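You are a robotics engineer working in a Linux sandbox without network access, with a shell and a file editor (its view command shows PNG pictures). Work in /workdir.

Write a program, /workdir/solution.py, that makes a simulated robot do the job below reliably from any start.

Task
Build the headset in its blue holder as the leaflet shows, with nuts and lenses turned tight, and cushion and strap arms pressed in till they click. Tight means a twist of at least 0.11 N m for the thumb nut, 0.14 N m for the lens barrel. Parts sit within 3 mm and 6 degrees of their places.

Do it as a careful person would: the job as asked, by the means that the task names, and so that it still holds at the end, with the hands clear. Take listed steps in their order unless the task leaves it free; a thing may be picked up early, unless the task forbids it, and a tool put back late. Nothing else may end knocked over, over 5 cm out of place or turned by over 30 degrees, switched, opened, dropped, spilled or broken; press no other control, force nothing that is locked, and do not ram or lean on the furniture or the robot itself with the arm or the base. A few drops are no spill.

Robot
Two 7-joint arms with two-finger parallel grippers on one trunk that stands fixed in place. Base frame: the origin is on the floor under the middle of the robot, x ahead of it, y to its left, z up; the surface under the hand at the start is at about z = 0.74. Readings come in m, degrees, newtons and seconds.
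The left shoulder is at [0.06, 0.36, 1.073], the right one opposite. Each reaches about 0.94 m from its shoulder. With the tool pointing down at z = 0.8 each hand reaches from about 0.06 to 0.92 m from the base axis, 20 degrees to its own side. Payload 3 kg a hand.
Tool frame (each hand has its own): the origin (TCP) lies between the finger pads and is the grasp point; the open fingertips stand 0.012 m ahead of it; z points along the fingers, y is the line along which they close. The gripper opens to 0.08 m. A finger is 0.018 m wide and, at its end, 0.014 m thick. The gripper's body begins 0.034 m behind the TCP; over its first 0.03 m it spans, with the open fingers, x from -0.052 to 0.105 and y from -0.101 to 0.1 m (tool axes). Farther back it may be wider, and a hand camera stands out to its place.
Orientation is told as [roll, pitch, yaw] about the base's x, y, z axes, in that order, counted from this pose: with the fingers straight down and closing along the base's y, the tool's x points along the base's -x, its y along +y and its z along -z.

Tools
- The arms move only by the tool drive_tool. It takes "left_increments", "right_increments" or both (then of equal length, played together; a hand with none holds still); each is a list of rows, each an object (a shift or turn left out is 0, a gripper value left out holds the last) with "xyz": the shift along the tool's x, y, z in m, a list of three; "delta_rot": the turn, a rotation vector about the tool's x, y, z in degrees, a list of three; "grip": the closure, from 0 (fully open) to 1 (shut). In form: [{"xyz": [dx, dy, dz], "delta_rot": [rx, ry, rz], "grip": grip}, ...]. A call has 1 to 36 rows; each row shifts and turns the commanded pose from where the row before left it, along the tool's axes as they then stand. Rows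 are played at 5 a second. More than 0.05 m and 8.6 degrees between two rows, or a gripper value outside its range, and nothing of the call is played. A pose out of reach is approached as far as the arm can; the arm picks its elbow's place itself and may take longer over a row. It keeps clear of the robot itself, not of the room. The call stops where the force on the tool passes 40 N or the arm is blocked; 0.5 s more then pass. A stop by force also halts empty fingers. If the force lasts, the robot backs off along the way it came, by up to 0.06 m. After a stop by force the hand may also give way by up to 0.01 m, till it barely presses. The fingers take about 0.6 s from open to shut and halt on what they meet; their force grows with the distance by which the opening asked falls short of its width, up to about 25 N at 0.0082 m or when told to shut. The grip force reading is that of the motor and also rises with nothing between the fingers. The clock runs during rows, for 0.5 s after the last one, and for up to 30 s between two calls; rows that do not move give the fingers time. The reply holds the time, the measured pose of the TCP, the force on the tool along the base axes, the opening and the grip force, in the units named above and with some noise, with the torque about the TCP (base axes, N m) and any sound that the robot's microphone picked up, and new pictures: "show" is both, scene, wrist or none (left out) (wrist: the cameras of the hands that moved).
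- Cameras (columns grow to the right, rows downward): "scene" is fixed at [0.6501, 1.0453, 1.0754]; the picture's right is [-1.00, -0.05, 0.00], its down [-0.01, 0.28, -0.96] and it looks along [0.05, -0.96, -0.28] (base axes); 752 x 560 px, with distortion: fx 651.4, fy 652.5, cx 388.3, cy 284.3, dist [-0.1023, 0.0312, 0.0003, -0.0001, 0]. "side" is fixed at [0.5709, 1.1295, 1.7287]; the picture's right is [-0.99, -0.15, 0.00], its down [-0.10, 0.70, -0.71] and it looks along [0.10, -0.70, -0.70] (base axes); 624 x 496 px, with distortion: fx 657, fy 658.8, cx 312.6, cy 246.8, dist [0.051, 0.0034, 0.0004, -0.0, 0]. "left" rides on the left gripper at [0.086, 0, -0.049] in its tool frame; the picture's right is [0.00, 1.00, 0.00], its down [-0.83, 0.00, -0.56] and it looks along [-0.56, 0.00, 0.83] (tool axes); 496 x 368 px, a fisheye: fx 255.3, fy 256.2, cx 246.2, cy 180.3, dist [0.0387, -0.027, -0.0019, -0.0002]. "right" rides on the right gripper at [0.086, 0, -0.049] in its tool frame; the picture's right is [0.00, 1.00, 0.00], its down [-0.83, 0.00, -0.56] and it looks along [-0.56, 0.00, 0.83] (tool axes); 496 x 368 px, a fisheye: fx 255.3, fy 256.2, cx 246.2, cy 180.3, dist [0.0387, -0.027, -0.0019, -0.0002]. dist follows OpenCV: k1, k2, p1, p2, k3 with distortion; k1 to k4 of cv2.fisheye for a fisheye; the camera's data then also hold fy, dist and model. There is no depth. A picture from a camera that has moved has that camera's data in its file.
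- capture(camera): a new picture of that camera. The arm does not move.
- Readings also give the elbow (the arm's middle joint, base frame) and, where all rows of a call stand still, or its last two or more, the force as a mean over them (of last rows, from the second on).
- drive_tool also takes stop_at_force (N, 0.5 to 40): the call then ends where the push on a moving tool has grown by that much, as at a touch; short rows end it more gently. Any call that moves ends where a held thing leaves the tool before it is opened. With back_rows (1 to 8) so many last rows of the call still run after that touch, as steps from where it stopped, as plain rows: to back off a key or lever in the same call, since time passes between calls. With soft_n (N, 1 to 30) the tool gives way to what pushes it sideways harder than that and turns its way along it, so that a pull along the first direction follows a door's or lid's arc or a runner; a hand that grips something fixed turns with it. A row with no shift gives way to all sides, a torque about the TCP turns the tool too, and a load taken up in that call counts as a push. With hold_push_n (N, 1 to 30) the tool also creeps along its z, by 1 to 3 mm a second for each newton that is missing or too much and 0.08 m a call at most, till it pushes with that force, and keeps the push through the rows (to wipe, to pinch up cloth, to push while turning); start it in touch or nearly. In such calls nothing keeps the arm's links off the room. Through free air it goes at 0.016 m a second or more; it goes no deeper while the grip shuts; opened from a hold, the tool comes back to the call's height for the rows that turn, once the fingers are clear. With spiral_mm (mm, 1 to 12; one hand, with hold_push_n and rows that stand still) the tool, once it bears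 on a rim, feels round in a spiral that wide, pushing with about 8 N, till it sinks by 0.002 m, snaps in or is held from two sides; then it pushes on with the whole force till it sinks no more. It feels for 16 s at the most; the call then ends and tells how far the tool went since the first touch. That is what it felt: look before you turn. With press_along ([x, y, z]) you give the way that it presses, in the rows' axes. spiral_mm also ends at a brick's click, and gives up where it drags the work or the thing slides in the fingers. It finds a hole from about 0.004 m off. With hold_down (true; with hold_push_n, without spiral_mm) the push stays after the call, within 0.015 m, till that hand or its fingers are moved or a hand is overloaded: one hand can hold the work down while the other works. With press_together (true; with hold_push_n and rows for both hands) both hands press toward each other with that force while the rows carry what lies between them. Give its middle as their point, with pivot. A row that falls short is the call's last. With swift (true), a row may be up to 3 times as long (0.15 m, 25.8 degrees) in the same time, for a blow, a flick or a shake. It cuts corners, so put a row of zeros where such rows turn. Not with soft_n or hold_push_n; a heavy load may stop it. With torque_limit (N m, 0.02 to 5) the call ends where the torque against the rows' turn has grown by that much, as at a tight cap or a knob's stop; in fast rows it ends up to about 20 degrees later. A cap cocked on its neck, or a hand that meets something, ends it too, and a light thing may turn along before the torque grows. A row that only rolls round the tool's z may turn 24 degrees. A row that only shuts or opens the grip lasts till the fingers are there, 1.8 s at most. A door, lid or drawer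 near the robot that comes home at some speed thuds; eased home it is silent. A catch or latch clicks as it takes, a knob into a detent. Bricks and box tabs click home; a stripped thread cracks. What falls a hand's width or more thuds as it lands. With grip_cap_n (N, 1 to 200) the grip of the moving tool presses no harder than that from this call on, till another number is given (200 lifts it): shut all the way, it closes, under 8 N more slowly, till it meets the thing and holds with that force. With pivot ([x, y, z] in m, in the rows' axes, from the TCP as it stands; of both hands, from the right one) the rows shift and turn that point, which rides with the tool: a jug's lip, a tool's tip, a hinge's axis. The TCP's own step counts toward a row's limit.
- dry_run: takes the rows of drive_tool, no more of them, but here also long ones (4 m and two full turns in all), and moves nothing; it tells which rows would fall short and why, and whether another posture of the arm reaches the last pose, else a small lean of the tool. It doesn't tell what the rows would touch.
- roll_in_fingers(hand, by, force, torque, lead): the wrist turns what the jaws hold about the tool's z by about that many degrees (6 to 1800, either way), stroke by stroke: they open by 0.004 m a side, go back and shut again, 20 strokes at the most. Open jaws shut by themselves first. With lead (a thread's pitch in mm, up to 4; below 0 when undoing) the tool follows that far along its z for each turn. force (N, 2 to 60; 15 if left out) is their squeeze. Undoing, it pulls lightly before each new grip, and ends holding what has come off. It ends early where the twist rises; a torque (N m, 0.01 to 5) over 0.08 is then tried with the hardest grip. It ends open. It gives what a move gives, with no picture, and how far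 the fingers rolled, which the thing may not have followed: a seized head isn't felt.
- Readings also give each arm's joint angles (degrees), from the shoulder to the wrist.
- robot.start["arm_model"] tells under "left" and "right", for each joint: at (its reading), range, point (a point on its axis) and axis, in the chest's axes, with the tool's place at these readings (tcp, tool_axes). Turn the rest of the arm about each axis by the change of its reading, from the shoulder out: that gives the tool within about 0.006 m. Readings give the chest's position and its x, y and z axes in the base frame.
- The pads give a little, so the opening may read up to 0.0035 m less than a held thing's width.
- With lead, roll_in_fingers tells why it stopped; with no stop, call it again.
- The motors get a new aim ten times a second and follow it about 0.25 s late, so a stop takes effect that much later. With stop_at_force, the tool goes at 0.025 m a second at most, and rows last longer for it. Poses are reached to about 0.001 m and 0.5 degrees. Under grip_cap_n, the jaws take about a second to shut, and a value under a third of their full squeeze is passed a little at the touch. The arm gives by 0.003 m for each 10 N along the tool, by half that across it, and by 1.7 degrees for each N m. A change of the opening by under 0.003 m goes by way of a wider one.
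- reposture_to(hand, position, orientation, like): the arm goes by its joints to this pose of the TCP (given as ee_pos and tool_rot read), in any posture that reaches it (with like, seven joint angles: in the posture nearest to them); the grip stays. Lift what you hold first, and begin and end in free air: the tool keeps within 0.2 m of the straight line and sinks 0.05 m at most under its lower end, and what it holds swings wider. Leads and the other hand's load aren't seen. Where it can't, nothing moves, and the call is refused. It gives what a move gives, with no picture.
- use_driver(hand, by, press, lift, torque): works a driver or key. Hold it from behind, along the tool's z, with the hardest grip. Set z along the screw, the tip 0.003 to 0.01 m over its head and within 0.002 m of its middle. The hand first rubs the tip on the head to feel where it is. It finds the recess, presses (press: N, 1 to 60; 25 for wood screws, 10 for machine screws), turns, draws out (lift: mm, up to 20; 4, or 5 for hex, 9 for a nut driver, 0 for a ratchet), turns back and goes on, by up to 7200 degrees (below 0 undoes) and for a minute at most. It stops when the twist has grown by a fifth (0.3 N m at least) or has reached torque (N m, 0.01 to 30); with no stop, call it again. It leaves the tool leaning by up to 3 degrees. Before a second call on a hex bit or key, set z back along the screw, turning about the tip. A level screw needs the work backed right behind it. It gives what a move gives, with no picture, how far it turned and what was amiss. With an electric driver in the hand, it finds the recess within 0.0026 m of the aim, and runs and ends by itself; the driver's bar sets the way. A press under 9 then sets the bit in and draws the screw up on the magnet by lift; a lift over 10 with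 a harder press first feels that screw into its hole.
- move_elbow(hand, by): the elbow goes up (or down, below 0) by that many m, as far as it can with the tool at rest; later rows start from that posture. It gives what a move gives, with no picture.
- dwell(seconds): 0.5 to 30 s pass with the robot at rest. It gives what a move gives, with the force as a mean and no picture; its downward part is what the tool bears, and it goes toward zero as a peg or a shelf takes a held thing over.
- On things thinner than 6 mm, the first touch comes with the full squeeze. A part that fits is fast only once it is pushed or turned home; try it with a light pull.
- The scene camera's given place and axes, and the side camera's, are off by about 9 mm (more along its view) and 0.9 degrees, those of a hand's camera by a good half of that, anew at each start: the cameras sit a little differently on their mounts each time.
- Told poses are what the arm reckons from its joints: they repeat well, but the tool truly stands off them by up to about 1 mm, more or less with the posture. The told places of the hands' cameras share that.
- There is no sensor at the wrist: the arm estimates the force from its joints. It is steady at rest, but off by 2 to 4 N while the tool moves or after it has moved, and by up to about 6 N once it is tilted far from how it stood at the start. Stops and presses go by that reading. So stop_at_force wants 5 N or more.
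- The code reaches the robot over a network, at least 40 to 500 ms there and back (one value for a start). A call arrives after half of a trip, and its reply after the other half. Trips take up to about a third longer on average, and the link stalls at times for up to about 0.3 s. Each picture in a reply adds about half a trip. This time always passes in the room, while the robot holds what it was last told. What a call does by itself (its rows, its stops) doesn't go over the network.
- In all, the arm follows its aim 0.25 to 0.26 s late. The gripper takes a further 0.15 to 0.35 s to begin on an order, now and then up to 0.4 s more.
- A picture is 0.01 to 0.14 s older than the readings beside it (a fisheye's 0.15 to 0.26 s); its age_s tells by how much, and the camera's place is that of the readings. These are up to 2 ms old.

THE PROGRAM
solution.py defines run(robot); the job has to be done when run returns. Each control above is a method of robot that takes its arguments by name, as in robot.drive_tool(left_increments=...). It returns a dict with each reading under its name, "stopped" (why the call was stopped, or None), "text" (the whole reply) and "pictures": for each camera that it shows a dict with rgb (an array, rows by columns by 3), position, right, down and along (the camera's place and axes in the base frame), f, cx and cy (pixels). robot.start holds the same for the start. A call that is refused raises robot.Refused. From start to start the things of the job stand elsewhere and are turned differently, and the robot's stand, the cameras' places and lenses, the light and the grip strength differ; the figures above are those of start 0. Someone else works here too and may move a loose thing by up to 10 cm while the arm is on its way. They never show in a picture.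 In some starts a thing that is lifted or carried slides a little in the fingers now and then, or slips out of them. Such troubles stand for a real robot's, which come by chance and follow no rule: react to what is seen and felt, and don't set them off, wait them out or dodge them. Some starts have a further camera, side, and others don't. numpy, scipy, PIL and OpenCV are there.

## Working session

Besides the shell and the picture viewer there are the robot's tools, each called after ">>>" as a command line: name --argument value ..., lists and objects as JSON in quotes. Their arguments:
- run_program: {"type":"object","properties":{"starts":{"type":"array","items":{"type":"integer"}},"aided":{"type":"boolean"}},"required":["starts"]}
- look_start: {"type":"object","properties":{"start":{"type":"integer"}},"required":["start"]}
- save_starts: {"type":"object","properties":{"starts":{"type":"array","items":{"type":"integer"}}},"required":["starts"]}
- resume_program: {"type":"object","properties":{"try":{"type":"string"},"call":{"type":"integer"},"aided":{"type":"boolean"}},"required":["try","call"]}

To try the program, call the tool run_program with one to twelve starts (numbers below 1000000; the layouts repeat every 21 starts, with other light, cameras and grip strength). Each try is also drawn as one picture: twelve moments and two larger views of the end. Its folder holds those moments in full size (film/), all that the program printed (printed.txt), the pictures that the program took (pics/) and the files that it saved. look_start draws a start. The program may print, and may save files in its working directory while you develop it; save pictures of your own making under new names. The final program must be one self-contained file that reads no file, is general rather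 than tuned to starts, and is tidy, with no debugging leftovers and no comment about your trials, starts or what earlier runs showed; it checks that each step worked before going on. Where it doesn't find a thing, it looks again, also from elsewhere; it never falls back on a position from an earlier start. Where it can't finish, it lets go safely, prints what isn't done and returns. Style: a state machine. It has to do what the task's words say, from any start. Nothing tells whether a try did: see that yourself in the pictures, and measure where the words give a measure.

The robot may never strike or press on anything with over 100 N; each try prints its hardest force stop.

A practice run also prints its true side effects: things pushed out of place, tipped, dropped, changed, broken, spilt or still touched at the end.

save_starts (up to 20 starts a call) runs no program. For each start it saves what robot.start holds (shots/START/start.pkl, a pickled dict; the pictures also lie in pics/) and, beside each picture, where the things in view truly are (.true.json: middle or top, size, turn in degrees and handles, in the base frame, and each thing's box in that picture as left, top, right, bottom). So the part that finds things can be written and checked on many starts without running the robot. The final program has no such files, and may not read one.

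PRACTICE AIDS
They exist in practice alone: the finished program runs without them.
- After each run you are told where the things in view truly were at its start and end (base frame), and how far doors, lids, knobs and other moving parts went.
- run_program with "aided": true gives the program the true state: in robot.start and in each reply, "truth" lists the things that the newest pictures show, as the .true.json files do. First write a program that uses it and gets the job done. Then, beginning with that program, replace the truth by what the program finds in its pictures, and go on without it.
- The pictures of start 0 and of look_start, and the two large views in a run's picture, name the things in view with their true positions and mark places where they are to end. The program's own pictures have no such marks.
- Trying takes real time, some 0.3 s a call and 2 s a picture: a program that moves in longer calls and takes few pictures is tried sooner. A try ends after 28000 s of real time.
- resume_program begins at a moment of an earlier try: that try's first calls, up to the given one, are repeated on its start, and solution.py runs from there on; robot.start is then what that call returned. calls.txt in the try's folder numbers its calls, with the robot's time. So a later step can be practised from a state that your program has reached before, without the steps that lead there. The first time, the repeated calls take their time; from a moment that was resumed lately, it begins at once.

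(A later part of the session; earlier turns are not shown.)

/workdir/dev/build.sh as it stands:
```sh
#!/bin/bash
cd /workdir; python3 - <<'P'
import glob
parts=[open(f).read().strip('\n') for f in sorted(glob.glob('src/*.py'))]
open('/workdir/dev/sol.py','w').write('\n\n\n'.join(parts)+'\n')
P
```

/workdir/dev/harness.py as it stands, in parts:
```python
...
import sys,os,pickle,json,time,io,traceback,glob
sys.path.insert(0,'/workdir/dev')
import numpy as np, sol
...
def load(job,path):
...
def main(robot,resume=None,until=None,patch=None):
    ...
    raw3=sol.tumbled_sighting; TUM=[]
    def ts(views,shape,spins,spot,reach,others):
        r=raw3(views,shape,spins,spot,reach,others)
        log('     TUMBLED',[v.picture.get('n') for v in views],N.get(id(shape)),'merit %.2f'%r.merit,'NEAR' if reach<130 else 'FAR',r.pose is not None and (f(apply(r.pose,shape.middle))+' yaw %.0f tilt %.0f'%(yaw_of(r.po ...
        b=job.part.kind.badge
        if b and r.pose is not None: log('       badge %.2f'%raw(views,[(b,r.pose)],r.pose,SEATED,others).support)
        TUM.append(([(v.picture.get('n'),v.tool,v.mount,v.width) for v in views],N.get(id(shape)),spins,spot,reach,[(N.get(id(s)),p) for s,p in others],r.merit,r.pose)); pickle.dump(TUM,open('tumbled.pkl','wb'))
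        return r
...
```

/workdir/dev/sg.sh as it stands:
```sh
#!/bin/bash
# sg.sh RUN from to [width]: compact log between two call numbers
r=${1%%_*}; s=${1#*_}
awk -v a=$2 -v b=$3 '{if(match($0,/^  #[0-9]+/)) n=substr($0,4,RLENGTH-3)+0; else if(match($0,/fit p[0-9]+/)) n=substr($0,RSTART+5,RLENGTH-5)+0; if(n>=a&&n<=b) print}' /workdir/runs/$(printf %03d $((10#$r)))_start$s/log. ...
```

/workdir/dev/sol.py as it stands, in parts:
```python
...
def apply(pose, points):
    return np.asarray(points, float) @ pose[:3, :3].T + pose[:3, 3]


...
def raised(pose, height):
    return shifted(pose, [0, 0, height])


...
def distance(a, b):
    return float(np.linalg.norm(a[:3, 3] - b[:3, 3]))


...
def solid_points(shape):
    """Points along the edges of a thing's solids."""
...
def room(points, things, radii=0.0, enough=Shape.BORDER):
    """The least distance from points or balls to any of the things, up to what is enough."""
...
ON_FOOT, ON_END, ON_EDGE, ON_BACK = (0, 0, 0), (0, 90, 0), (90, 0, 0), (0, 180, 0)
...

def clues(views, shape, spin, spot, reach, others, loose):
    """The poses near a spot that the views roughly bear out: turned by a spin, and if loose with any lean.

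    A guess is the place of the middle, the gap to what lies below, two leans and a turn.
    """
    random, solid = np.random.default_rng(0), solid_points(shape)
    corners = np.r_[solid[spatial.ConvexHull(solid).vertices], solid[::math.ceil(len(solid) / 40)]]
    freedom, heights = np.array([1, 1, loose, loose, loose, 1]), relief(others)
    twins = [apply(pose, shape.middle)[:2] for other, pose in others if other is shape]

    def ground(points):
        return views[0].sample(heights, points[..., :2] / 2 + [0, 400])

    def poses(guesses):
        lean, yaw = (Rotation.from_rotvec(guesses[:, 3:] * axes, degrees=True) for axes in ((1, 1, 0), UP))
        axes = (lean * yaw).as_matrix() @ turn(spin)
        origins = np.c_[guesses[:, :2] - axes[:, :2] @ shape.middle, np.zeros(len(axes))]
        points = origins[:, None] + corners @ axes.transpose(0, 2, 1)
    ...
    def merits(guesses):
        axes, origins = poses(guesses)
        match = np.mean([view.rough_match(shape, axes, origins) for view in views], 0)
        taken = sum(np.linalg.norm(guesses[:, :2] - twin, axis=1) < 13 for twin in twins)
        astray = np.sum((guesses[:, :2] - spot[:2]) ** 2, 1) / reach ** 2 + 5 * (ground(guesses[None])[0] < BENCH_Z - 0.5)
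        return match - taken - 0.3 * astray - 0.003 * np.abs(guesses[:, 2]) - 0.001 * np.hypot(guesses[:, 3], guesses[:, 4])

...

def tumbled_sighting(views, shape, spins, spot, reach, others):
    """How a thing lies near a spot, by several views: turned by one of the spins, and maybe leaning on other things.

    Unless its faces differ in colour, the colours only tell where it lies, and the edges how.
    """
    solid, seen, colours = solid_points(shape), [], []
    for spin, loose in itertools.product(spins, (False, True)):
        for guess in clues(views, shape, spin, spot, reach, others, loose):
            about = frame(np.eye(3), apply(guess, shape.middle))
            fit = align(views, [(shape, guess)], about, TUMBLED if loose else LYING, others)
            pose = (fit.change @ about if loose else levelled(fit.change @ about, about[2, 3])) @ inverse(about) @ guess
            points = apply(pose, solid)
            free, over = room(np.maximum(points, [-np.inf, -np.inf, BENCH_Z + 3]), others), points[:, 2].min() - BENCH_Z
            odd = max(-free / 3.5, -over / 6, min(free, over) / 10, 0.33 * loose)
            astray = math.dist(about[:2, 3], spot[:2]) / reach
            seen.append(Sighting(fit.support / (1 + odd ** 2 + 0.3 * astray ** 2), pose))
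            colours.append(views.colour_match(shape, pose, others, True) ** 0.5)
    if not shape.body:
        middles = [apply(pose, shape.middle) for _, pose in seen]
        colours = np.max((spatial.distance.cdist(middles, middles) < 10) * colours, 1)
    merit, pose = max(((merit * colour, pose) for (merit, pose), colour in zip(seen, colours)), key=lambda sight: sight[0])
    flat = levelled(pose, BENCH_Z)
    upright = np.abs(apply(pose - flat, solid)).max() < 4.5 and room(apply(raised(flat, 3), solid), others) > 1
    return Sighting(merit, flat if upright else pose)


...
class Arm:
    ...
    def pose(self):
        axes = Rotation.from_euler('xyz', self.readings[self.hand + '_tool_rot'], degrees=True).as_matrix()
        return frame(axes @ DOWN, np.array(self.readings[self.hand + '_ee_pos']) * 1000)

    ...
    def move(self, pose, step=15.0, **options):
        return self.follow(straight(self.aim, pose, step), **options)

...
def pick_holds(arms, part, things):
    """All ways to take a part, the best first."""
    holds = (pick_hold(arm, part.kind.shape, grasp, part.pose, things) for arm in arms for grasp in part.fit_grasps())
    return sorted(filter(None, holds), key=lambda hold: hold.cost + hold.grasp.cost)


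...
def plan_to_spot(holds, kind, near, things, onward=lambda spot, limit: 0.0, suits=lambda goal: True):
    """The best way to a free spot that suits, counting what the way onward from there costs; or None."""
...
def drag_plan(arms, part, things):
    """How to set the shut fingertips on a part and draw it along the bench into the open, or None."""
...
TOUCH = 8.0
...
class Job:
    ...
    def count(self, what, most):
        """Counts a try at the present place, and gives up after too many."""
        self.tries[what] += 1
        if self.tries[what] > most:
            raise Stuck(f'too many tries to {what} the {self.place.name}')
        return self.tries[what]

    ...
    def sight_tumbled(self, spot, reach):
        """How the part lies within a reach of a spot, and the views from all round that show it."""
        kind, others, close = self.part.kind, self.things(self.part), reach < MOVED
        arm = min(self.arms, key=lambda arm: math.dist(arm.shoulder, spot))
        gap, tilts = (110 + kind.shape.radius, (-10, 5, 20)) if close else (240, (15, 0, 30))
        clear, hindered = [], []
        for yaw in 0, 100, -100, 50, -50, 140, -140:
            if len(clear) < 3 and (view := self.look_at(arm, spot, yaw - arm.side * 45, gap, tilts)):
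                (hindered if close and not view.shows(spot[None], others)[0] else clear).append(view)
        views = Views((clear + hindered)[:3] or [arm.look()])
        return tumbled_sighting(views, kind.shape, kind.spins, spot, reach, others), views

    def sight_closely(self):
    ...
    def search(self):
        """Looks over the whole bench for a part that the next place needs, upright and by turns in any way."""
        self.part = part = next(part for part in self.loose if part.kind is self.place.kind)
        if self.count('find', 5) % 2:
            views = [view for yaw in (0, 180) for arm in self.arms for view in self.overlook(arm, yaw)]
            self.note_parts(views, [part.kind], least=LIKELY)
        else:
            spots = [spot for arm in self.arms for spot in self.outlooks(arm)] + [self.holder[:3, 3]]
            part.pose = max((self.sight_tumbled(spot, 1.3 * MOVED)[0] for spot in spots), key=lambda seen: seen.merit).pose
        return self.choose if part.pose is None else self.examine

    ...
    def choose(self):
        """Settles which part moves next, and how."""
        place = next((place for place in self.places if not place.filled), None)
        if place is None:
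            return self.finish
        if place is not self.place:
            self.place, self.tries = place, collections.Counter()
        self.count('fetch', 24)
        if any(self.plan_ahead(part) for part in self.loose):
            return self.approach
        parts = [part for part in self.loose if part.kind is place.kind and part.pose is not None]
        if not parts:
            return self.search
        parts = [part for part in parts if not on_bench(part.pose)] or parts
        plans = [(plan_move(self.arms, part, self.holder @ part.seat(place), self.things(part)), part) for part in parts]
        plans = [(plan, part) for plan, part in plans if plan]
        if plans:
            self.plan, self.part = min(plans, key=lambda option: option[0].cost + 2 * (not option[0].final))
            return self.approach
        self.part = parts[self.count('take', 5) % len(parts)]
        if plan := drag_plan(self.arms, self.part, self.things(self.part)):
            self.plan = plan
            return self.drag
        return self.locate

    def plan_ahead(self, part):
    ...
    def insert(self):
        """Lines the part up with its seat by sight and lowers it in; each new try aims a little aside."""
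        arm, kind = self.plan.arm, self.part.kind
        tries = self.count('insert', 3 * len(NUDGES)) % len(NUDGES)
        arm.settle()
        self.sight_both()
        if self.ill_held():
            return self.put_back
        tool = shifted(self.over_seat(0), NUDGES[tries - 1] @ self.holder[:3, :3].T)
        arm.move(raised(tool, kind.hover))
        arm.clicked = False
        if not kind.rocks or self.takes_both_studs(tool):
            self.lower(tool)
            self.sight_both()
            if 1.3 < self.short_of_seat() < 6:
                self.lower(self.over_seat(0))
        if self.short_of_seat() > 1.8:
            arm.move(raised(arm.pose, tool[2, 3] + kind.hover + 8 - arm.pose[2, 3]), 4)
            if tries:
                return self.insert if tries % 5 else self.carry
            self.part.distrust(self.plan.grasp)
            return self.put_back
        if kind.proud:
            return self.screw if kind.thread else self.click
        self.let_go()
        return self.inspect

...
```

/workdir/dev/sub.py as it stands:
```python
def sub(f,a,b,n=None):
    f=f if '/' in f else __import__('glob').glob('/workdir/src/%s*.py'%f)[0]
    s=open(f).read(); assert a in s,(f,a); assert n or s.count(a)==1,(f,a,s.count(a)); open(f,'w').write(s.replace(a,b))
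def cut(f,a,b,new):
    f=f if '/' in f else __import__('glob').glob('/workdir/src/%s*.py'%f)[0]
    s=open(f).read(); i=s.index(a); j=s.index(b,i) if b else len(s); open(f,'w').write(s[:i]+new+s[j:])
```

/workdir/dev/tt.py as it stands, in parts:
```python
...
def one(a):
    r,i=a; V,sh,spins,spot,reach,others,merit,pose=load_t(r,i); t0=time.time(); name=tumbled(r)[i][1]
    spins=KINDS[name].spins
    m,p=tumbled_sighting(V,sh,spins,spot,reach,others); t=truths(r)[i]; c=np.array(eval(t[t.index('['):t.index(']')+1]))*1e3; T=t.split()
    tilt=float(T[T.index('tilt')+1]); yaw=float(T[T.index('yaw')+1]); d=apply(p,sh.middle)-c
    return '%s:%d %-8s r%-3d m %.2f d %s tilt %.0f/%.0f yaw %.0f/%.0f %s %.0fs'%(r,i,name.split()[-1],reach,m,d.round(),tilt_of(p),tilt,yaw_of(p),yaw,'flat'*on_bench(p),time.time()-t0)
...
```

View /workdir/v/a.png

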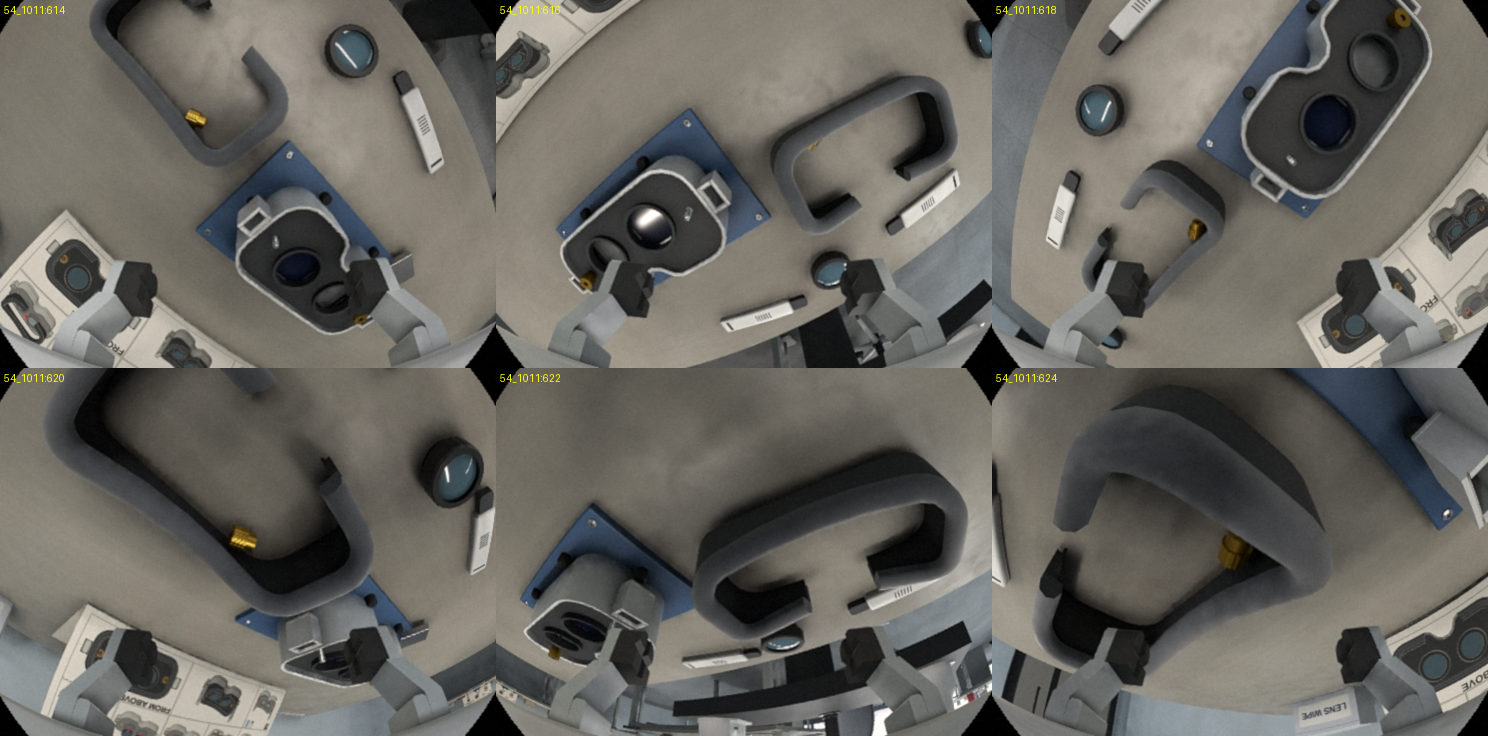

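```bash
cd /workdir && dev/sg.sh 54_1020 738 790 170 | grep -v "^fit" | uniq | head -70
```

```text
#738 2221s R 7r saf=8.0 [627.5 -527.0 762.9] [0.1 0.4 -0.2] w63.2 F [0.9 -1.1 1.9] 
#739 2223s R 2r  [627.5 -527.0 762.9] [0.1 0.3 -0.2] w48.6 F [0.6 -1.2 1.8] 
TRUE lens barrel [0.629, -0.527, 0.751] yaw 105.0 tilt 0 [0.74, 0.762]
CARRY @740
DROP lens barrel row 37 of 45 at [ 53. -16.  74.]
#741 2232s R 36r  [737.0 -126.4 837.2] pg[108.34 -30.03 28.36 -0.06 0.35 -31.87] w48.6 F [0.6 0.3 0.3] 
#742 2234s R 6r  [754.0 -66.3 837.3] pg[48.44 -13.61 28.46 0.01 -0.01 -14.37] w55.6 F [1.4 0.7 2.0] 
#743 2235s R 2r  [754.0 -66.5 837.3] pg[48.64 -13.61 28.46 0.01 -0.01 -14.37] w0.0 F [1.2 0.6 1.9] 
RECOVER @743
#744 2236s R 3r  [753.9 -66.2 867.5] [0.1 0.3 135.0] w0.0 F [0.3 -0.9 0.3] 
LOCATE @744
#745 2240s R 17r  [718.4 -101.1 903.6] [-0.1 -0.3 45.2] w80.1 F [0.9 1.0 1.1] 
TRUE lens barrel [0.737, -0.105, 0.806] yaw -127.0 tilt 28 [0.783, 0.83]
#747 2245s R 18r  [760.6 -71.4 911.5] [0.1 15.0 145.0] w80.1 F [0.3 -0.9 0.8] 
TRUE lens barrel [0.737, -0.105, 0.806] yaw -127.0 tilt 28 [0.783, 0.83]
#749 2252s R 33r  [747.6 -59.1 912.3] [0.1 15.1 -54.9] w80.1 F [1.7 0.2 0.5] 
TRUE lens barrel [0.737, -0.105, 0.806] yaw -127.0 tilt 28 [0.783, 0.83]
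TUMBLED [746, 748, 750] lens barrel merit 0.22 FAR [736.6 -105.4 805.5] yaw -126 tilt 30
EXAMINE @750
#751 2287s R 20r  [735.9 -105.5 868.4] [-0.1 -10.0 45.2] w80.1 F [0.7 -0.7 2.9] 
TRUE lens barrel [0.737, -0.105, 0.806] yaw -127.0 tilt 28 [0.783, 0.83]
#753 2291s R 18r  [737.0 -105.6 868.3] [-0.1 -10.0 145.1] w80.1 F [1.0 0.8 2.1] 
TRUE lens barrel [0.737, -0.105, 0.806] yaw -127.0 tilt 28 [0.783, 0.83]
#755 2298s R 32r  [737.3 -105.2 868.0] [0.1 -10.1 -55.1] w80.1 F [0.0 0.5 0.5] 
TRUE lens barrel [0.737, -0.105, 0.806] yaw -127.0 tilt 28 [0.783, 0.83]
TUMBLED [752, 754, 756] lens barrel merit 0.22 NEAR [736.9 -105.2 805.9] yaw -140 tilt 30
APPROACH @756 left lens barrel <- lens barrel right tilt 0 final cost 1.7 open 63 [603.1 -395.8 740.0 -0.0 0.0] 
#757 2314s R 14r  [603.4 -396.8 808.1] [0.1 0.0 0.1] w63.1 F [0.3 0.0 0.2] 
TRUE lens barrel [0.604, -0.396, 0.751] yaw 156.0 tilt 0 [0.74, 0.761]
PICK @758
#759 2316s R 3r  [602.9 -395.3 784.9] [0.1 0.1 0.1] w63.1 F [1.7 0.1 0.9] 
#760 2318s R 7r saf=8.0 [603.3 -395.9 761.8] [0.1 0.1 0.1] w63.1 F [0.5 0.0 0.8] 
#761 2319s R 2r  [603.3 -395.8 761.8] [0.1 0.1 0.1] w49.0 F [0.7 0.0 0.6] 
TRUE lens barrel [0.604, -0.396, 0.751] yaw 156.0 tilt 0 [0.74, 0.762]
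CARRY @762
#763 2325s R 24r  [770.4 -25.6 839.7] pg[8.70 3.83 31.92 0.48 -0.40 -0.98] w48.5 F [-7.2 -19.3 18.3] 
INSERT @763
TRUE lens barrel [0.77, -0.026, 0.82] yaw -57.0 tilt 1 [0.809, 0.831]
#765 2327s R 2r  [772.6 -25.2 841.2] pg[8.74 6.15 24.90 0.36 -0.60 -1.09] w48.5 F [-1.6 -6.4 4.7] stops so far: 1, the hardest at 46 N | STOP 2: the force on the tool pas
STOPPED stopped in row 2 (right hand): the force on the tool passed its limit at 46 N (the readings are from after the stop); the commanded pose is now the measured one
#766 2328s R 16r saf=8.0 [772.8 -25.9 841.7] pg[9.49 6.45 25.41 0.53 -0.70 -0.89] w48.3 F [-0.9 -5.0 2.3] stops so far: 1, the hardest at 46 N | STOP 4 force
#767 2332s R 17r saf=20.0 [767.7 -15.8 842.8] pg[-1.15 1.06 26.48 0.11 0.36 0.12] w48.3 F [-1.5 -4.7 5.3] stops so far: 1, the hardest at 46 N
#768 2333s R 2r  [768.3 -14.9 843.3] pg[-1.99 1.56 26.98 -0.08 0.23 0.12] w48.3 F [-1.5 -4.9 3.2] stops so far: 1, the hardest at 46 N
#769 2335s R 16r saf=8.0 [768.6 -15.9 843.4] pg[-0.99 1.87 27.08 -0.08 0.23 0.22] w48.3 F [-0.8 -4.1 2.1] stops so far: 1, the hardest at 46 N | STOP 5 force
TRUE lens barrel [0.769, -0.016, 0.826] yaw -58.0 tilt 2 [0.814, 0.838]
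#771 2336s R 3r  [769.0 -15.2 842.5] pg[-1.39 3.14 28.02 1.99 -0.75 0.11] w48.3 F [-1.9 -7.3 8.4] stops so far: 1, the hardest at 46 N
INSERT @771
TRUE lens barrel [0.77, -0.015, 0.825] yaw -58.0 tilt 2 [0.813, 0.837]
#773 2338s R 2r  [768.5 -17.2 841.3] pg[-0.11 2.17 26.79 1.12 0.62 0.18] w48.3 F [-9.8 -11.7 28.5] stops so far: 1, the hardest at 46 N
#774 2339s R 9r saf=8.0 [770.7 -18.6 841.7] pg[1.19 4.43 27.19 1.22 0.79 -0.12] w48.3 F [-2.6 -5.4 4.5] stops so far: 2, the hardest at 46 N | STOP 4: the force on the to
STOPPED stopped in row 4 (right hand): the force on the tool passed its limit at 40 N (the readings are from after the stop); the commanded pose is now the measured one
#775 2343s R 17r saf=20.0 [767.6 -18.8 841.2] pg[1.72 0.86 26.69 0.28 0.18 0.00] w48.3 F [-1.3 -6.3 7.8] stops so far: 2, the hardest at 46 N
#776 2344s R 2r  [767.4 -18.9 841.3] pg[1.84 0.60 26.78 0.15 0.14 0.10] w48.3 F [-1.0 -4.7 5.4] stops so far: 2, the hardest at 46 N
#777 2346s R 16r saf=8.0 [768.2 -19.1 841.9] pg[2.10 1.31 27.38 -0.04 0.02 0.21] w48.3 F [-1.8 -4.4 2.8] stops so far: 2, the hardest at 46 N | STOP 5 force
TRUE lens barrel [0.768, -0.019, 0.825] yaw -58.0 tilt 1 [0.813, 0.836]
#779 2347s R 3r  [768.5 -19.7 840.6] pg[2.61 1.87 26.01 0.51 0.14 -0.00] w48.3 F [-1.5 -8.3 11.3] stops so far: 2, the hardest at 46 N
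INSERT @779
TRUE lens barrel [0.769, -0.019, 0.823] yaw -58.0 tilt 1 [0.812, 0.835]
#781 2349s R 2r  [769.8 -18.3 840.2] pg[1.03 3.43 25.66 1.17 0.31 -0.12] w48.3 F [-4.7 -16.1 26.9] stops so far: 2, the hardest at 46 N
#782 2350s R 9r saf=8.0 [771.2 -19.3 841.6] pg[2.00 4.79 27.06 1.09 0.36 -0.32] w48.3 F [-2.2 -3.5 4.1] stops so far: 3, the hardest at 46 N | STOP 4: the force on the to
STOPPED stopped in row 4 (right hand): the force on the tool passed its limit at 41 N (the readings are from after the stop); the commanded pose is now the measured one
#783 2354s R 17r saf=20.0 [768.6 -16.8 841.8] pg[-0.38 1.94 27.25 0.63 0.17 -0.21] w48.3 F [-0.6 -6.8 7.6] stops so far: 3, the hardest at 46 N
#784 2355s R 2r  [769.1 -16.9 842.1] pg[-0.21 2.28 27.55 0.31 0.01 0.00] w48.3 F [-1.2 -4.4 4.6] stops so far: 3, the hardest at 46 N
#785 2356s R 16r saf=8.0 [769.7 -17.5 843.2] pg[0.26 3.08 28.65 0.68 0.26 0.19] w48.3 F [-1.3 -3.6 1.7] stops so far: 3, the hardest at 46 N | STOP 4 force
TRUE lens barrel [0.77, -0.017, 0.826] yaw -58.0 tilt 1 [0.815, 0.837]
#787 2358s R 3r  [770.4 -17.8 841.4] pg[0.46 3.61 26.91 0.44 0.32 0.29] w48.3 F [-2.6 -6.9 10.5] stops so far: 3, the hardest at 46 N
INSERT @787
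TRUE lens barrel [0.771, -0.018, 0.824] yaw -58.0 tilt 1 [0.813, 0.835]
#789 2359s R 2r  [769.2 -18.6 840.2] pg[1.14 2.57 25.72 0.74 0.63 -0.32] w48.3 F [-3.4 -12.0 26.1] stops so far: 3, the hardest at 46 N
#790 2361s R 9r saf=8.0 [770.6 -19.6 840.9] pg[2.18 4.06 26.42 0.92 0.53 -0.62] w48.3 F [-1.8 -4.1 3.7] stops so far: 3, the hardest at 46 N | STOP 4 force
```

```bash
cd /workdir && cat > /tmp/e.py <<'E'
import sys; sys.path.insert(0,'/workdir/dev')
from sub import *
sub('70','''        parts = [part for part in self.loose if part.kind is place.kind and part.pose is not None]
        if not parts:
            return self.search
''','''        parts = [part for part in self.loose if part.kind is place.kind]
        if any(part.pose is None for part in parts):
            return self.search
''')
sub('70',"next(part for part in self.loose if part.kind is self.place.kind)\n","next(part for part in self.loose if part.kind is self.place.kind and part.pose is None)\n")
sub('70','''        self.part = parts[self.count('take', 5) % len(parts)]
        if plan := drag_plan(self.arms, self.part, self.things(self.part)):
            self.plan = plan
            return self.drag
        return self.locate
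''','''        self.part = parts[self.count('take', 6) % len(parts)]
        return self.make_room

    def make_room(self):
        """Frees a part that no hand can take: moves a loose neighbour away, or else draws it into the open."""
        hemmed = self.part
        points = apply(hemmed.pose, solid_points(hemmed.kind.shape))
        for part in self.loose:
            if part is not hemmed and part.pose is not None and room(points, [(part.kind.shape, part.pose)]) < 20:
                things = self.things(part)
                if plan := plan_to_spot(pick_holds(self.arms, part, things), part.kind, part.pose[:2, 3], things,
                                        suits=lambda goal: distance(goal, hemmed.pose) > 110 + part.kind.shape.radius):
                    self.plan, self.part = plan, part
                    return self.approach
        if plan := drag_plan(self.arms, hemmed, self.things(hemmed)):
            self.plan = plan
            return self.drag
        return self.locate
''')
sub('70',"        arm.move(raised(tool, kind.hover))\n","        arm.move(raised(tool, kind.hover), stop_at_force=2 * TOUCH)\n")
sub('70',"arm.move(raised(arm.pose, tool[2, 3] + kind.hover + 8 - arm.pose[2, 3]), 4)","arm.move(raised(arm.pose, max(4, tool[2, 3] + kind.hover + 8 - arm.pose[2, 3])), 4)")
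sub('70','''        return tumbled_sighting(views, kind.shape, kind.spins, spot, reach, others), views
''','''        seats = [self.holder @ place.seat for place in self.places if place.kind is kind]
        return tumbled_sighting(views, kind.shape, kind.spins, spot, reach, others, seats), views
''')
sub('40','''def clues(views, shape, spin, spot, reach, others, loose):
    """The poses near a spot that the views roughly bear out: turned by a spin, and if loose with any lean.

''','''def clues(views, shape, spin, spot, reach, others, loose, twins):
    """The poses near a spot that the views roughly bear out: turned by a spin, and if loose with any lean.

    twins are the middles of what would be mistaken for the thing.
''')
sub('40','''    twins = [apply(pose, shape.middle)[:2] for other, pose in others if other is shape]
''','')
sub('40',"np.linalg.norm(guesses[:, :2] - twin, axis=1) < 13","np.linalg.norm(guesses[:, :2] - twin[:2], axis=1) < 13")
sub('40','''def tumbled_sighting(views, shape, spins, spot, reach, others):
    """How a thing lies near a spot, by several views: turned by one of the spins, and maybe leaning on other things.

    Unless its faces differ in colour, the colours only tell where it lies, and the edges how.
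    """
    solid, seen, colours = solid_points(shape), [], []
    for spin, loose in itertools.product(spins, (False, True)):
        for guess in clues(views, shape, spin, spot, reach, others, loose):
''','''def tumbled_sighting(views, shape, spins, spot, reach, others, seats):
    """How a thing lies near a spot, by several views: turned by one of the spins, and maybe leaning on other things.

    Unless its faces differ in colour, the colours only tell where it lies, and the edges how. Its empty
    seats may look like its back.
    """
    solid, seen, colours = solid_points(shape), [], []
    for spin, loose in itertools.product(spins, (False, True)):
        alike = [pose for other, pose in others if other is shape] + (seats if spin == ON_BACK else [])
        twins = [apply(pose, shape.middle) for pose in alike]
        for guess in clues(views, shape, spin, spot, reach, others, loose, twins):
''')
sub('40','''            odd = max(-free / 3.5, -over / 6, min(free, over) / 10, 0.33 * loose)
''','''            mistaken = any(math.dist(apply(pose, shape.middle), twin) < 8.5 for twin in twins)
            odd = max(-free / 3.5, -over / 6, min(free, over) / 10, 0.33 * loose, 2 * mistaken)
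''')
E
python3 /tmp/e.py; dev/build.sh
sed -i 's/def ts(views,shape,spins,spot,reach,others):/def ts(views,shape,spins,spot,reach,others,seats):/; s/r=raw3(views,shape,spins,spot,reach,others)/r=raw3(views,shape,spins,spot,reach,others,seats)/' dev/harness.py
sed -i 's/m,p=tumbled_sighting(V,sh,spins,spot,reach,others);/H=[p for s,p in others if s is SH["holder"]][0]; m,p=tumbled_sighting(V,sh,spins,spot,reach,others,[H@q.seat for q in leaflet_places() if q.kind.name==name]);/' dev/tt.py
grep -n "^NAMES\|^def th\|^SH" -A2 dev/fv.py | head -12; time python3 dev/tt.py 54_1011:16,18 54_1017:17,19,21 54_1014:20,23 2>&1 | tail -12
```

```text
5:NAMES=dict(KIND,**{'fan':'fan','battery':'battery','holder':'holder','cover':'cover'})
6-def run_dir(r):
7-    a=str(r).split('_'); return glob.glob('/workdir/runs/%03d_%s'%(int(a[0]),'start'+a[1].replace('start','') if len(a)>1 else '*'))[0]
--
13:def th(l): return [(SH[NAMES[n]],p) for n,p in l if n in NAMES]
14-def getview(r,n):
15-    for m,tool,mount,width,things,others in fits(r):
54_1011:16 screen   r130 m 0.38 d [-73.  73. -28.] tilt 180/0 yaw 0/180  52s
54_1011:18 screen   r130 m 0.29 d [ 23. -73.  24.] tilt 109/3 yaw -110/180  47s
54_1017:17 screen   r130 m 0.40 d [ 93.  44. -34.] tilt 180/0 yaw 0/180  50s
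54_1017:19 screen   r130 m 0.40 d [-1. -2.  1.] tilt 0/3 yaw 90/180  55s
54_1017:21 screen   r130 m 0.40 d [-0. -1.  1.] tilt 0/3 yaw -91/180  39s
54_1014:20 screen   r130 m 0.58 d [-0.  1. -1.] tilt 1/0 yaw -91/-1  33s
54_1014:23 screen   r130 m 0.56 d [-80. -26. -27.] tilt 12/0 yaw 55/180  23s
real	2m43.212s
user	3m27.800s
sys	0m12.149s
```

```bash
cd /workdir && python3 dev/dr.py 54_1017 | tail -2 | head -1; grep -n "^APPROACH\|^DRAG\|TUMBLED.*strap\|badge\|^DROP\|^SET_DOWN" runs/054_start1017/log.txt | awk -F: '$1>2400' | cut -c1-150 | cut -d: -f2- | sed -n '/DROP strap/,$p' | head -70
```

```text
  DROP arm [-94. -60. 170.] loc b.34 <69 m.30 t122/90 z12 OFF4> b.27 dra loc b.38 <71 m.29 t90/90 z12> b.48 app1368 set <72 m.24 t33/90 z12> b.11 dra loc b.36 <74 m.23 t37/90 z12> b.11 app1401 set app1414 car ins ins OK <75 m.25 t31/90 z12> b.11 b.00 <77 m.30 t95/90 z12> b.39 <78 m.25 t120/90 z12 OFF4> b.28 b.42 <80 m.27 t30/0 z93 OFF159> b.10 b.37 <82 m.27 t90/90 z12> b.56 <83 m.30 t118/90 z12 OFF3> b.26 <84 m.48 t0f/90 z5> b.78 
DROP strap arm row 17 of 28 at [  29. -109.   77.]
     TUMBLED [1597, 1599, 1601] strap arm merit 0.52 FAR [616.3 50.0 745.4] yaw -178 tilt 0 flat
       badge 0.61
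     TUMBLED [1604, 1606, 1608] strap arm merit 0.46 NEAR [617.3 49.6 745.4] yaw -179 tilt 0 flat
       badge 0.77
APPROACH @1608 right strap arm <- strap arm right tilt 45 final cost 0.6 open 38.5 [617.0 49.6 740.0 -178.5 0.0] 
```

```bash
cd /workdir && dev/sg.sh 54_1017 1325 1596 150 | grep "^APPROACH\|^DRAG\|TUMBLED\|badge\|^DROP\|^SET_DOWN\|^TRUE\|^INSPECT" | uniq | cut -c1-130 | awk '!/^TRUE/{print} /^TRUE/{if($0!=l)print; l=$0}' | head -80; python3 dev/tv.py 250 54_1017:69 54_1017:71 54_1017:72 54_1017:75 54_1017:77 54_1017:78
```

```text
APPROACH @1325 left strap arm <- strap arm left tilt 45 final cost 2.2 open 38.5 [597.8 47.2 740.0 92.2 0.0] 
TRUE strap arm [0.577, 0.054, 0.745] yaw -89.0 tilt 90 [0.74, 0.751]
APPROACH @1329 left strap arm <- strap arm left tilt 45 final cost 0.6 open 38.5 [577.2 52.4 740.0 73.4 0.0] 
TRUE strap arm [0.576, 0.054, 0.746] yaw 106.0 tilt 90 [0.74, 0.751]
TRUE strap arm [0.668, 0.149, 0.887] yaw -90.0 tilt 0 [0.827, 0.946]
DROP strap arm row 1 of 6 at [-94. -60. 170.]
TRUE strap arm [0.629, 0.15, 0.752] yaw -90.0 tilt 90 [0.74, 0.765]
TUMBLED [1342, 1344, 1346] strap arm merit 0.22 FAR [629.9 146.9 749.9] yaw -179 tilt 100
badge 0.34
TUMBLED [1348, 1350, 1352] strap arm merit 0.30 NEAR [628.6 145.3 753.5] yaw 180 tilt 122
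badge 0.27
DRAG @1352
TRUE strap arm [0.629, 0.219, 0.752] yaw -91.0 tilt 90 [0.74, 0.765]
TUMBLED [1358, 1360, 1362] strap arm merit 0.35 FAR [629.2 215.2 751.7] yaw -179 tilt 102
badge 0.38
TUMBLED [1364, 1366, 1368] strap arm merit 0.29 NEAR [629.1 217.3 752.1] yaw -180 tilt 90
badge 0.48
APPROACH @1368 left strap arm <- strap arm left tilt 90 stage cost 0.3 open 24.8 [628.8 211.9 752.1 -179.8 90.0] 
TRUE strap arm [0.629, 0.219, 0.753] yaw -91.0 tilt 90 [0.74, 0.765]
SET_DOWN @1374
TRUE strap arm [0.584, 0.212, 0.752] yaw -1.0 tilt 90 [0.74, 0.765]
TUMBLED [1381, 1383, 1385] strap arm merit 0.24 NEAR [586.1 212.1 751.7] yaw -91 tilt 33
badge 0.11
DRAG @1385
TRUE strap arm [0.591, 0.211, 0.752] yaw -2.0 tilt 90 [0.74, 0.765]
TUMBLED [1391, 1393, 1395] strap arm merit 0.35 FAR [593.0 210.2 751.4] yaw -91 tilt 95
badge 0.36
TUMBLED [1397, 1399, 1401] strap arm merit 0.23 NEAR [588.4 210.6 753.5] yaw -92 tilt 37
badge 0.11
APPROACH @1401 left strap arm <- strap arm right tilt 0 stage cost 0.8 open 38.5 [771.5 -349.2 740.0 -89.9 0.0] 
TRUE strap arm [0.772, -0.349, 0.745] yaw -89.0 tilt 90 [0.74, 0.751]
TRUE strap arm [0.772, -0.349, 0.746] yaw -63.0 tilt 90 [0.74, 0.751]
SET_DOWN @1408
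APPROACH @1414 left strap arm <- strap arm left tilt 45 final cost 0.6 open 38.5 [689.9 -130.3 740.0 179.7 0.0] 
TRUE strap arm [0.69, -0.13, 0.745] yaw -180.0 tilt 90 [0.74, 0.751]
TRUE strap arm [0.69, -0.13, 0.746] yaw 117.0 tilt 90 [0.74, 0.751]
TRUE strap arm [0.668, 0.148, 0.887] yaw -90.0 tilt 0 [0.828, 0.947]
TRUE strap arm [0.758, 0.15, 0.865] yaw -90.0 tilt 0 [0.805, 0.924]
TRUE strap arm [0.758, 0.149, 0.833] yaw -89.0 tilt 0 [0.773, 0.892]
INSPECT @1431
TRUE strap arm [0.758, 0.149, 0.833] yaw -90.0 tilt 0 [0.773, 0.892]
TRUE strap arm [0.591, 0.211, 0.752] yaw -2.0 tilt 90 [0.74, 0.765]
TRUE strap arm [0.758, 0.149, 0.833] yaw -90.0 tilt 0 [0.773, 0.892]
TRUE strap arm [0.591, 0.211, 0.752] yaw -2.0 tilt 90 [0.74, 0.765]
TRUE strap arm [0.758, 0.149, 0.833] yaw -90.0 tilt 0 [0.773, 0.892]
TRUE strap arm [0.591, 0.211, 0.752] yaw -2.0 tilt 90 [0.74, 0.765]
TUMBLED [1463, 1465, 1467] strap arm merit 0.25 NEAR [593.8 210.4 752.0] yaw -91 tilt 31
badge 0.11
DRAG @1467
TRUE strap arm [0.616, 0.21, 0.752] yaw -1.0 tilt 90 [0.74, 0.765]
TUMBLED [1473, 1475, 1477] strap arm merit 0.34 FAR [618.8 209.7 750.8] yaw -92 tilt 104
badge 0.00
TUMBLED [1479, 1481, 1483] strap arm merit 0.30 NEAR [617.5 210.6 750.3] yaw -91 tilt 95
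badge 0.39
APPROACH @1483 right strap arm <- strap arm left tilt 90 stage cost 0.3 open 24.8 [622.9 210.1 750.8 -91.2 95.1] DOWN
TRUE strap arm [0.616, 0.21, 0.753] yaw -1.0 tilt 90 [0.74, 0.765]
SET_DOWN @1489
TRUE strap arm [0.584, 0.212, 0.752] yaw -1.0 tilt 90 [0.74, 0.765]
TUMBLED [1496, 1498, 1500] strap arm merit 0.25 NEAR [588.8 212.1 753.4] yaw -91 tilt 120
badge 0.28
APPROACH @1500 right strap arm <- strap arm right tilt 90 stage cost 3.5 open 24.8 [593.5 211.7 756.1 -90.9 120.0] DOWN
TRUE strap arm [0.59, 0.213, 0.754] yaw -1.0 tilt 90 [0.74, 0.768]
SET_DOWN @1507
TRUE strap arm [0.758, 0.149, 0.833] yaw -90.0 tilt 0 [0.773, 0.892]
TUMBLED [1512, 1514, 1516] strap arm merit 0.31 FAR [604.5 211.9 750.1] yaw -90 tilt 102
badge 0.42
TUMBLED [1518, 1520, 1522] strap arm merit 0.27 NEAR [598.8 212.1 752.5] yaw -90 tilt 30
badge 0.10
DRAG @1522
TRUE strap arm [0.627, 0.212, 0.752] yaw -1.0 tilt 90 [0.74, 0.765]
TUMBLED [1528, 1530, 1532] strap arm merit 0.32 FAR [629.5 211.2 749.9] yaw -90 tilt 103
badge 0.37
TUMBLED [1534, 1536, 1538] strap arm merit 0.27 NEAR [627.7 211.9 752.1] yaw -91 tilt 90
badge 0.56
APPROACH @1538 right strap arm <- strap arm left tilt 90 stage cost 0.3 open 24.8 [633.1 211.4 752.1 -91.0 90.0] DOWN
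TRUE strap arm [0.627, 0.212, 0.753] yaw -1.0 tilt 90 [0.74, 0.765]
SET_DOWN @1544
TRUE strap arm [0.585, 0.212, 0.752] yaw -1.0 tilt 90 [0.74, 0.765]
TUMBLED [1551, 1553, 1555] strap arm merit 0.30 NEAR [588.7 211.7 753.1] yaw -91 tilt 118
badge 0.26
```

View /workdir/v/a.png

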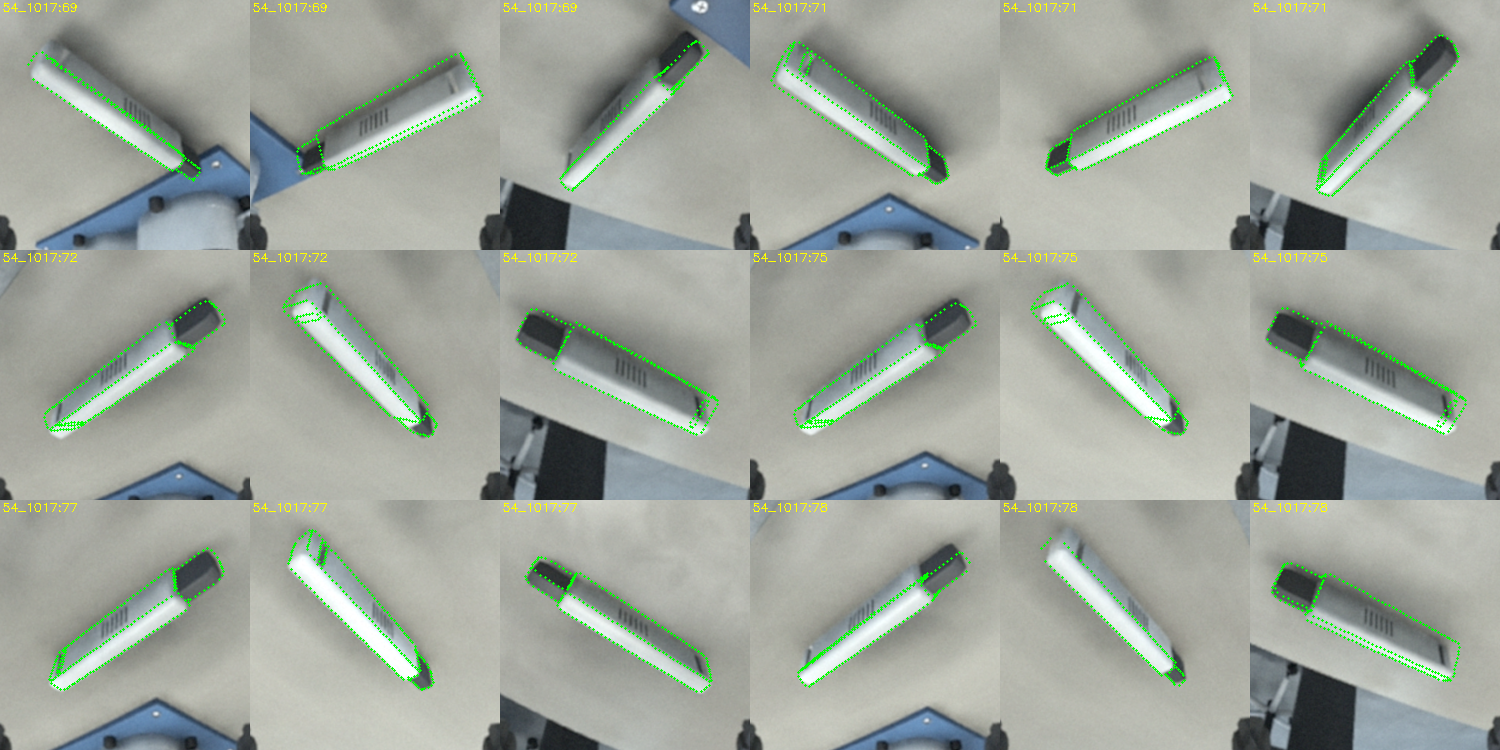

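```bash
cd /workdir && grep -h -A1 "strap arm merit.*NEAR.*flat" runs/0*/log.txt | grep badge | awk '{print $2}' | sort | tr '\n' ' '; echo; grep -n "def strap_shape" -A32 src/30_models.py; python3 - <<'E'
import json,glob
f=glob.glob('/workdir/shots/0/**/*scene*.true.json',recursive=True)[0]
T=json.load(open(f)); print(T.keys() if isinstance(T,dict) else '')
T=T['things'] if isinstance(T,dict) else T
for t in T:
    if 'strap' in t['name']: print(t)
E
ls v | head -50
```

```text
0.65 0.65 0.65 0.67 0.67 0.70 0.73 0.76 0.77 0.77 0.77 0.78 0.78 0.78 0.79 0.80 0.80 0.80 0.80 0.81 0.81 0.81 0.82 0.83 0.83 0.83 0.84 0.84 0.84 0.86 
185:def strap_shape():
186-    shape = Shape(2.5)
187-    shape.prism(rectangle(10.4, 0, 96.8, 24.2), 0, 10.8, sign=1)
188-    shape.prism(np.array([(-38, 9), (-55.4, 9), (-59.5, 6.8), (-59.5, -6.8), (-55.4, -9), (-38, -9)]),
189-                1.7, 9.6, sign=-1, crease=0, foot=0.7)
190-    shape.mark(rectangle(49.9, 0, 3.9, 17.9), 10.9, -1)
191-    shape.swatch('white', grid(-25, 0, 18, 14, 3, 2) + grid(30, 0, 22, 14, 3, 2), 10.8)
192-    shape.swatch('dark', grid(-49, 0, 12, 10, 2, 2), 9.6)
193-    shape.swatch('bench', grid(0, 0, 90, 46, 4, 2), 0)
194-    return shape.finish()
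195-
196-
197-def grille_shape():
198-    """The speaker's slits, which only the outer face of a strap arm has."""
199-    shape = Shape(2.0)
200-    for u, _ in grid(1.25, 0, 17.5, 0, 6, 1):
201-        shape.bulk(rectangle(u, 0, 1.5, 12), 10, 10.8)
202-        shape.mark(rectangle(u, 0, 1.5, 12), 10.8, -1)
203-    return shape.finish()
204-
205-
206-LEAN = frame(turn([60, 0, 0]), [0, 0, 5])
207-
208-
209-def leaflet_shape():
210-    """The leaflet as it is seen, from the middle of its foot."""
211-    shape = Shape(8.0, cell=2.0)
212-    corners = apply(LEAN, [(-209, 0, 0), (209, 0, 0), (209, 299, 0), (-209, 299, 0)])
213-    for a, b in zip(corners, np.roll(corners, -1, 0)):
214-        shape.line(a, b, 1)
215-    shape.bulk(rectangle(0, 30, 400, 10), 0, 5)
216-    for up, us in (6, np.linspace(-200, 200, 21)), (40, (-202, -60, 202)), (80, (-202, -60, 202)):
217-        _, v, z = apply(LEAN, [0, up, 0])
dict_keys(['time_s', 'things'])
{'name': 'strap arm', 'centre': [0.569, 0.094, 0.745], 'size': [0.011, 0.025, 0.119], 'yaw': 93.0, 'tilt': 90, 'foot_top_z': [0.74, 0.751], 'box': [455, 309, 478, 339]}
{'name': 'strap arm', 'centre': [0.67, 0.033, 0.745], 'size': [0.011, 0.025, 0.119], 'yaw': -85.0, 'tilt': 90, 'foot_top_z': [0.74, 0.751], 'box': [388, 297, 412, 324]}
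a.png
b.png
c.png
```

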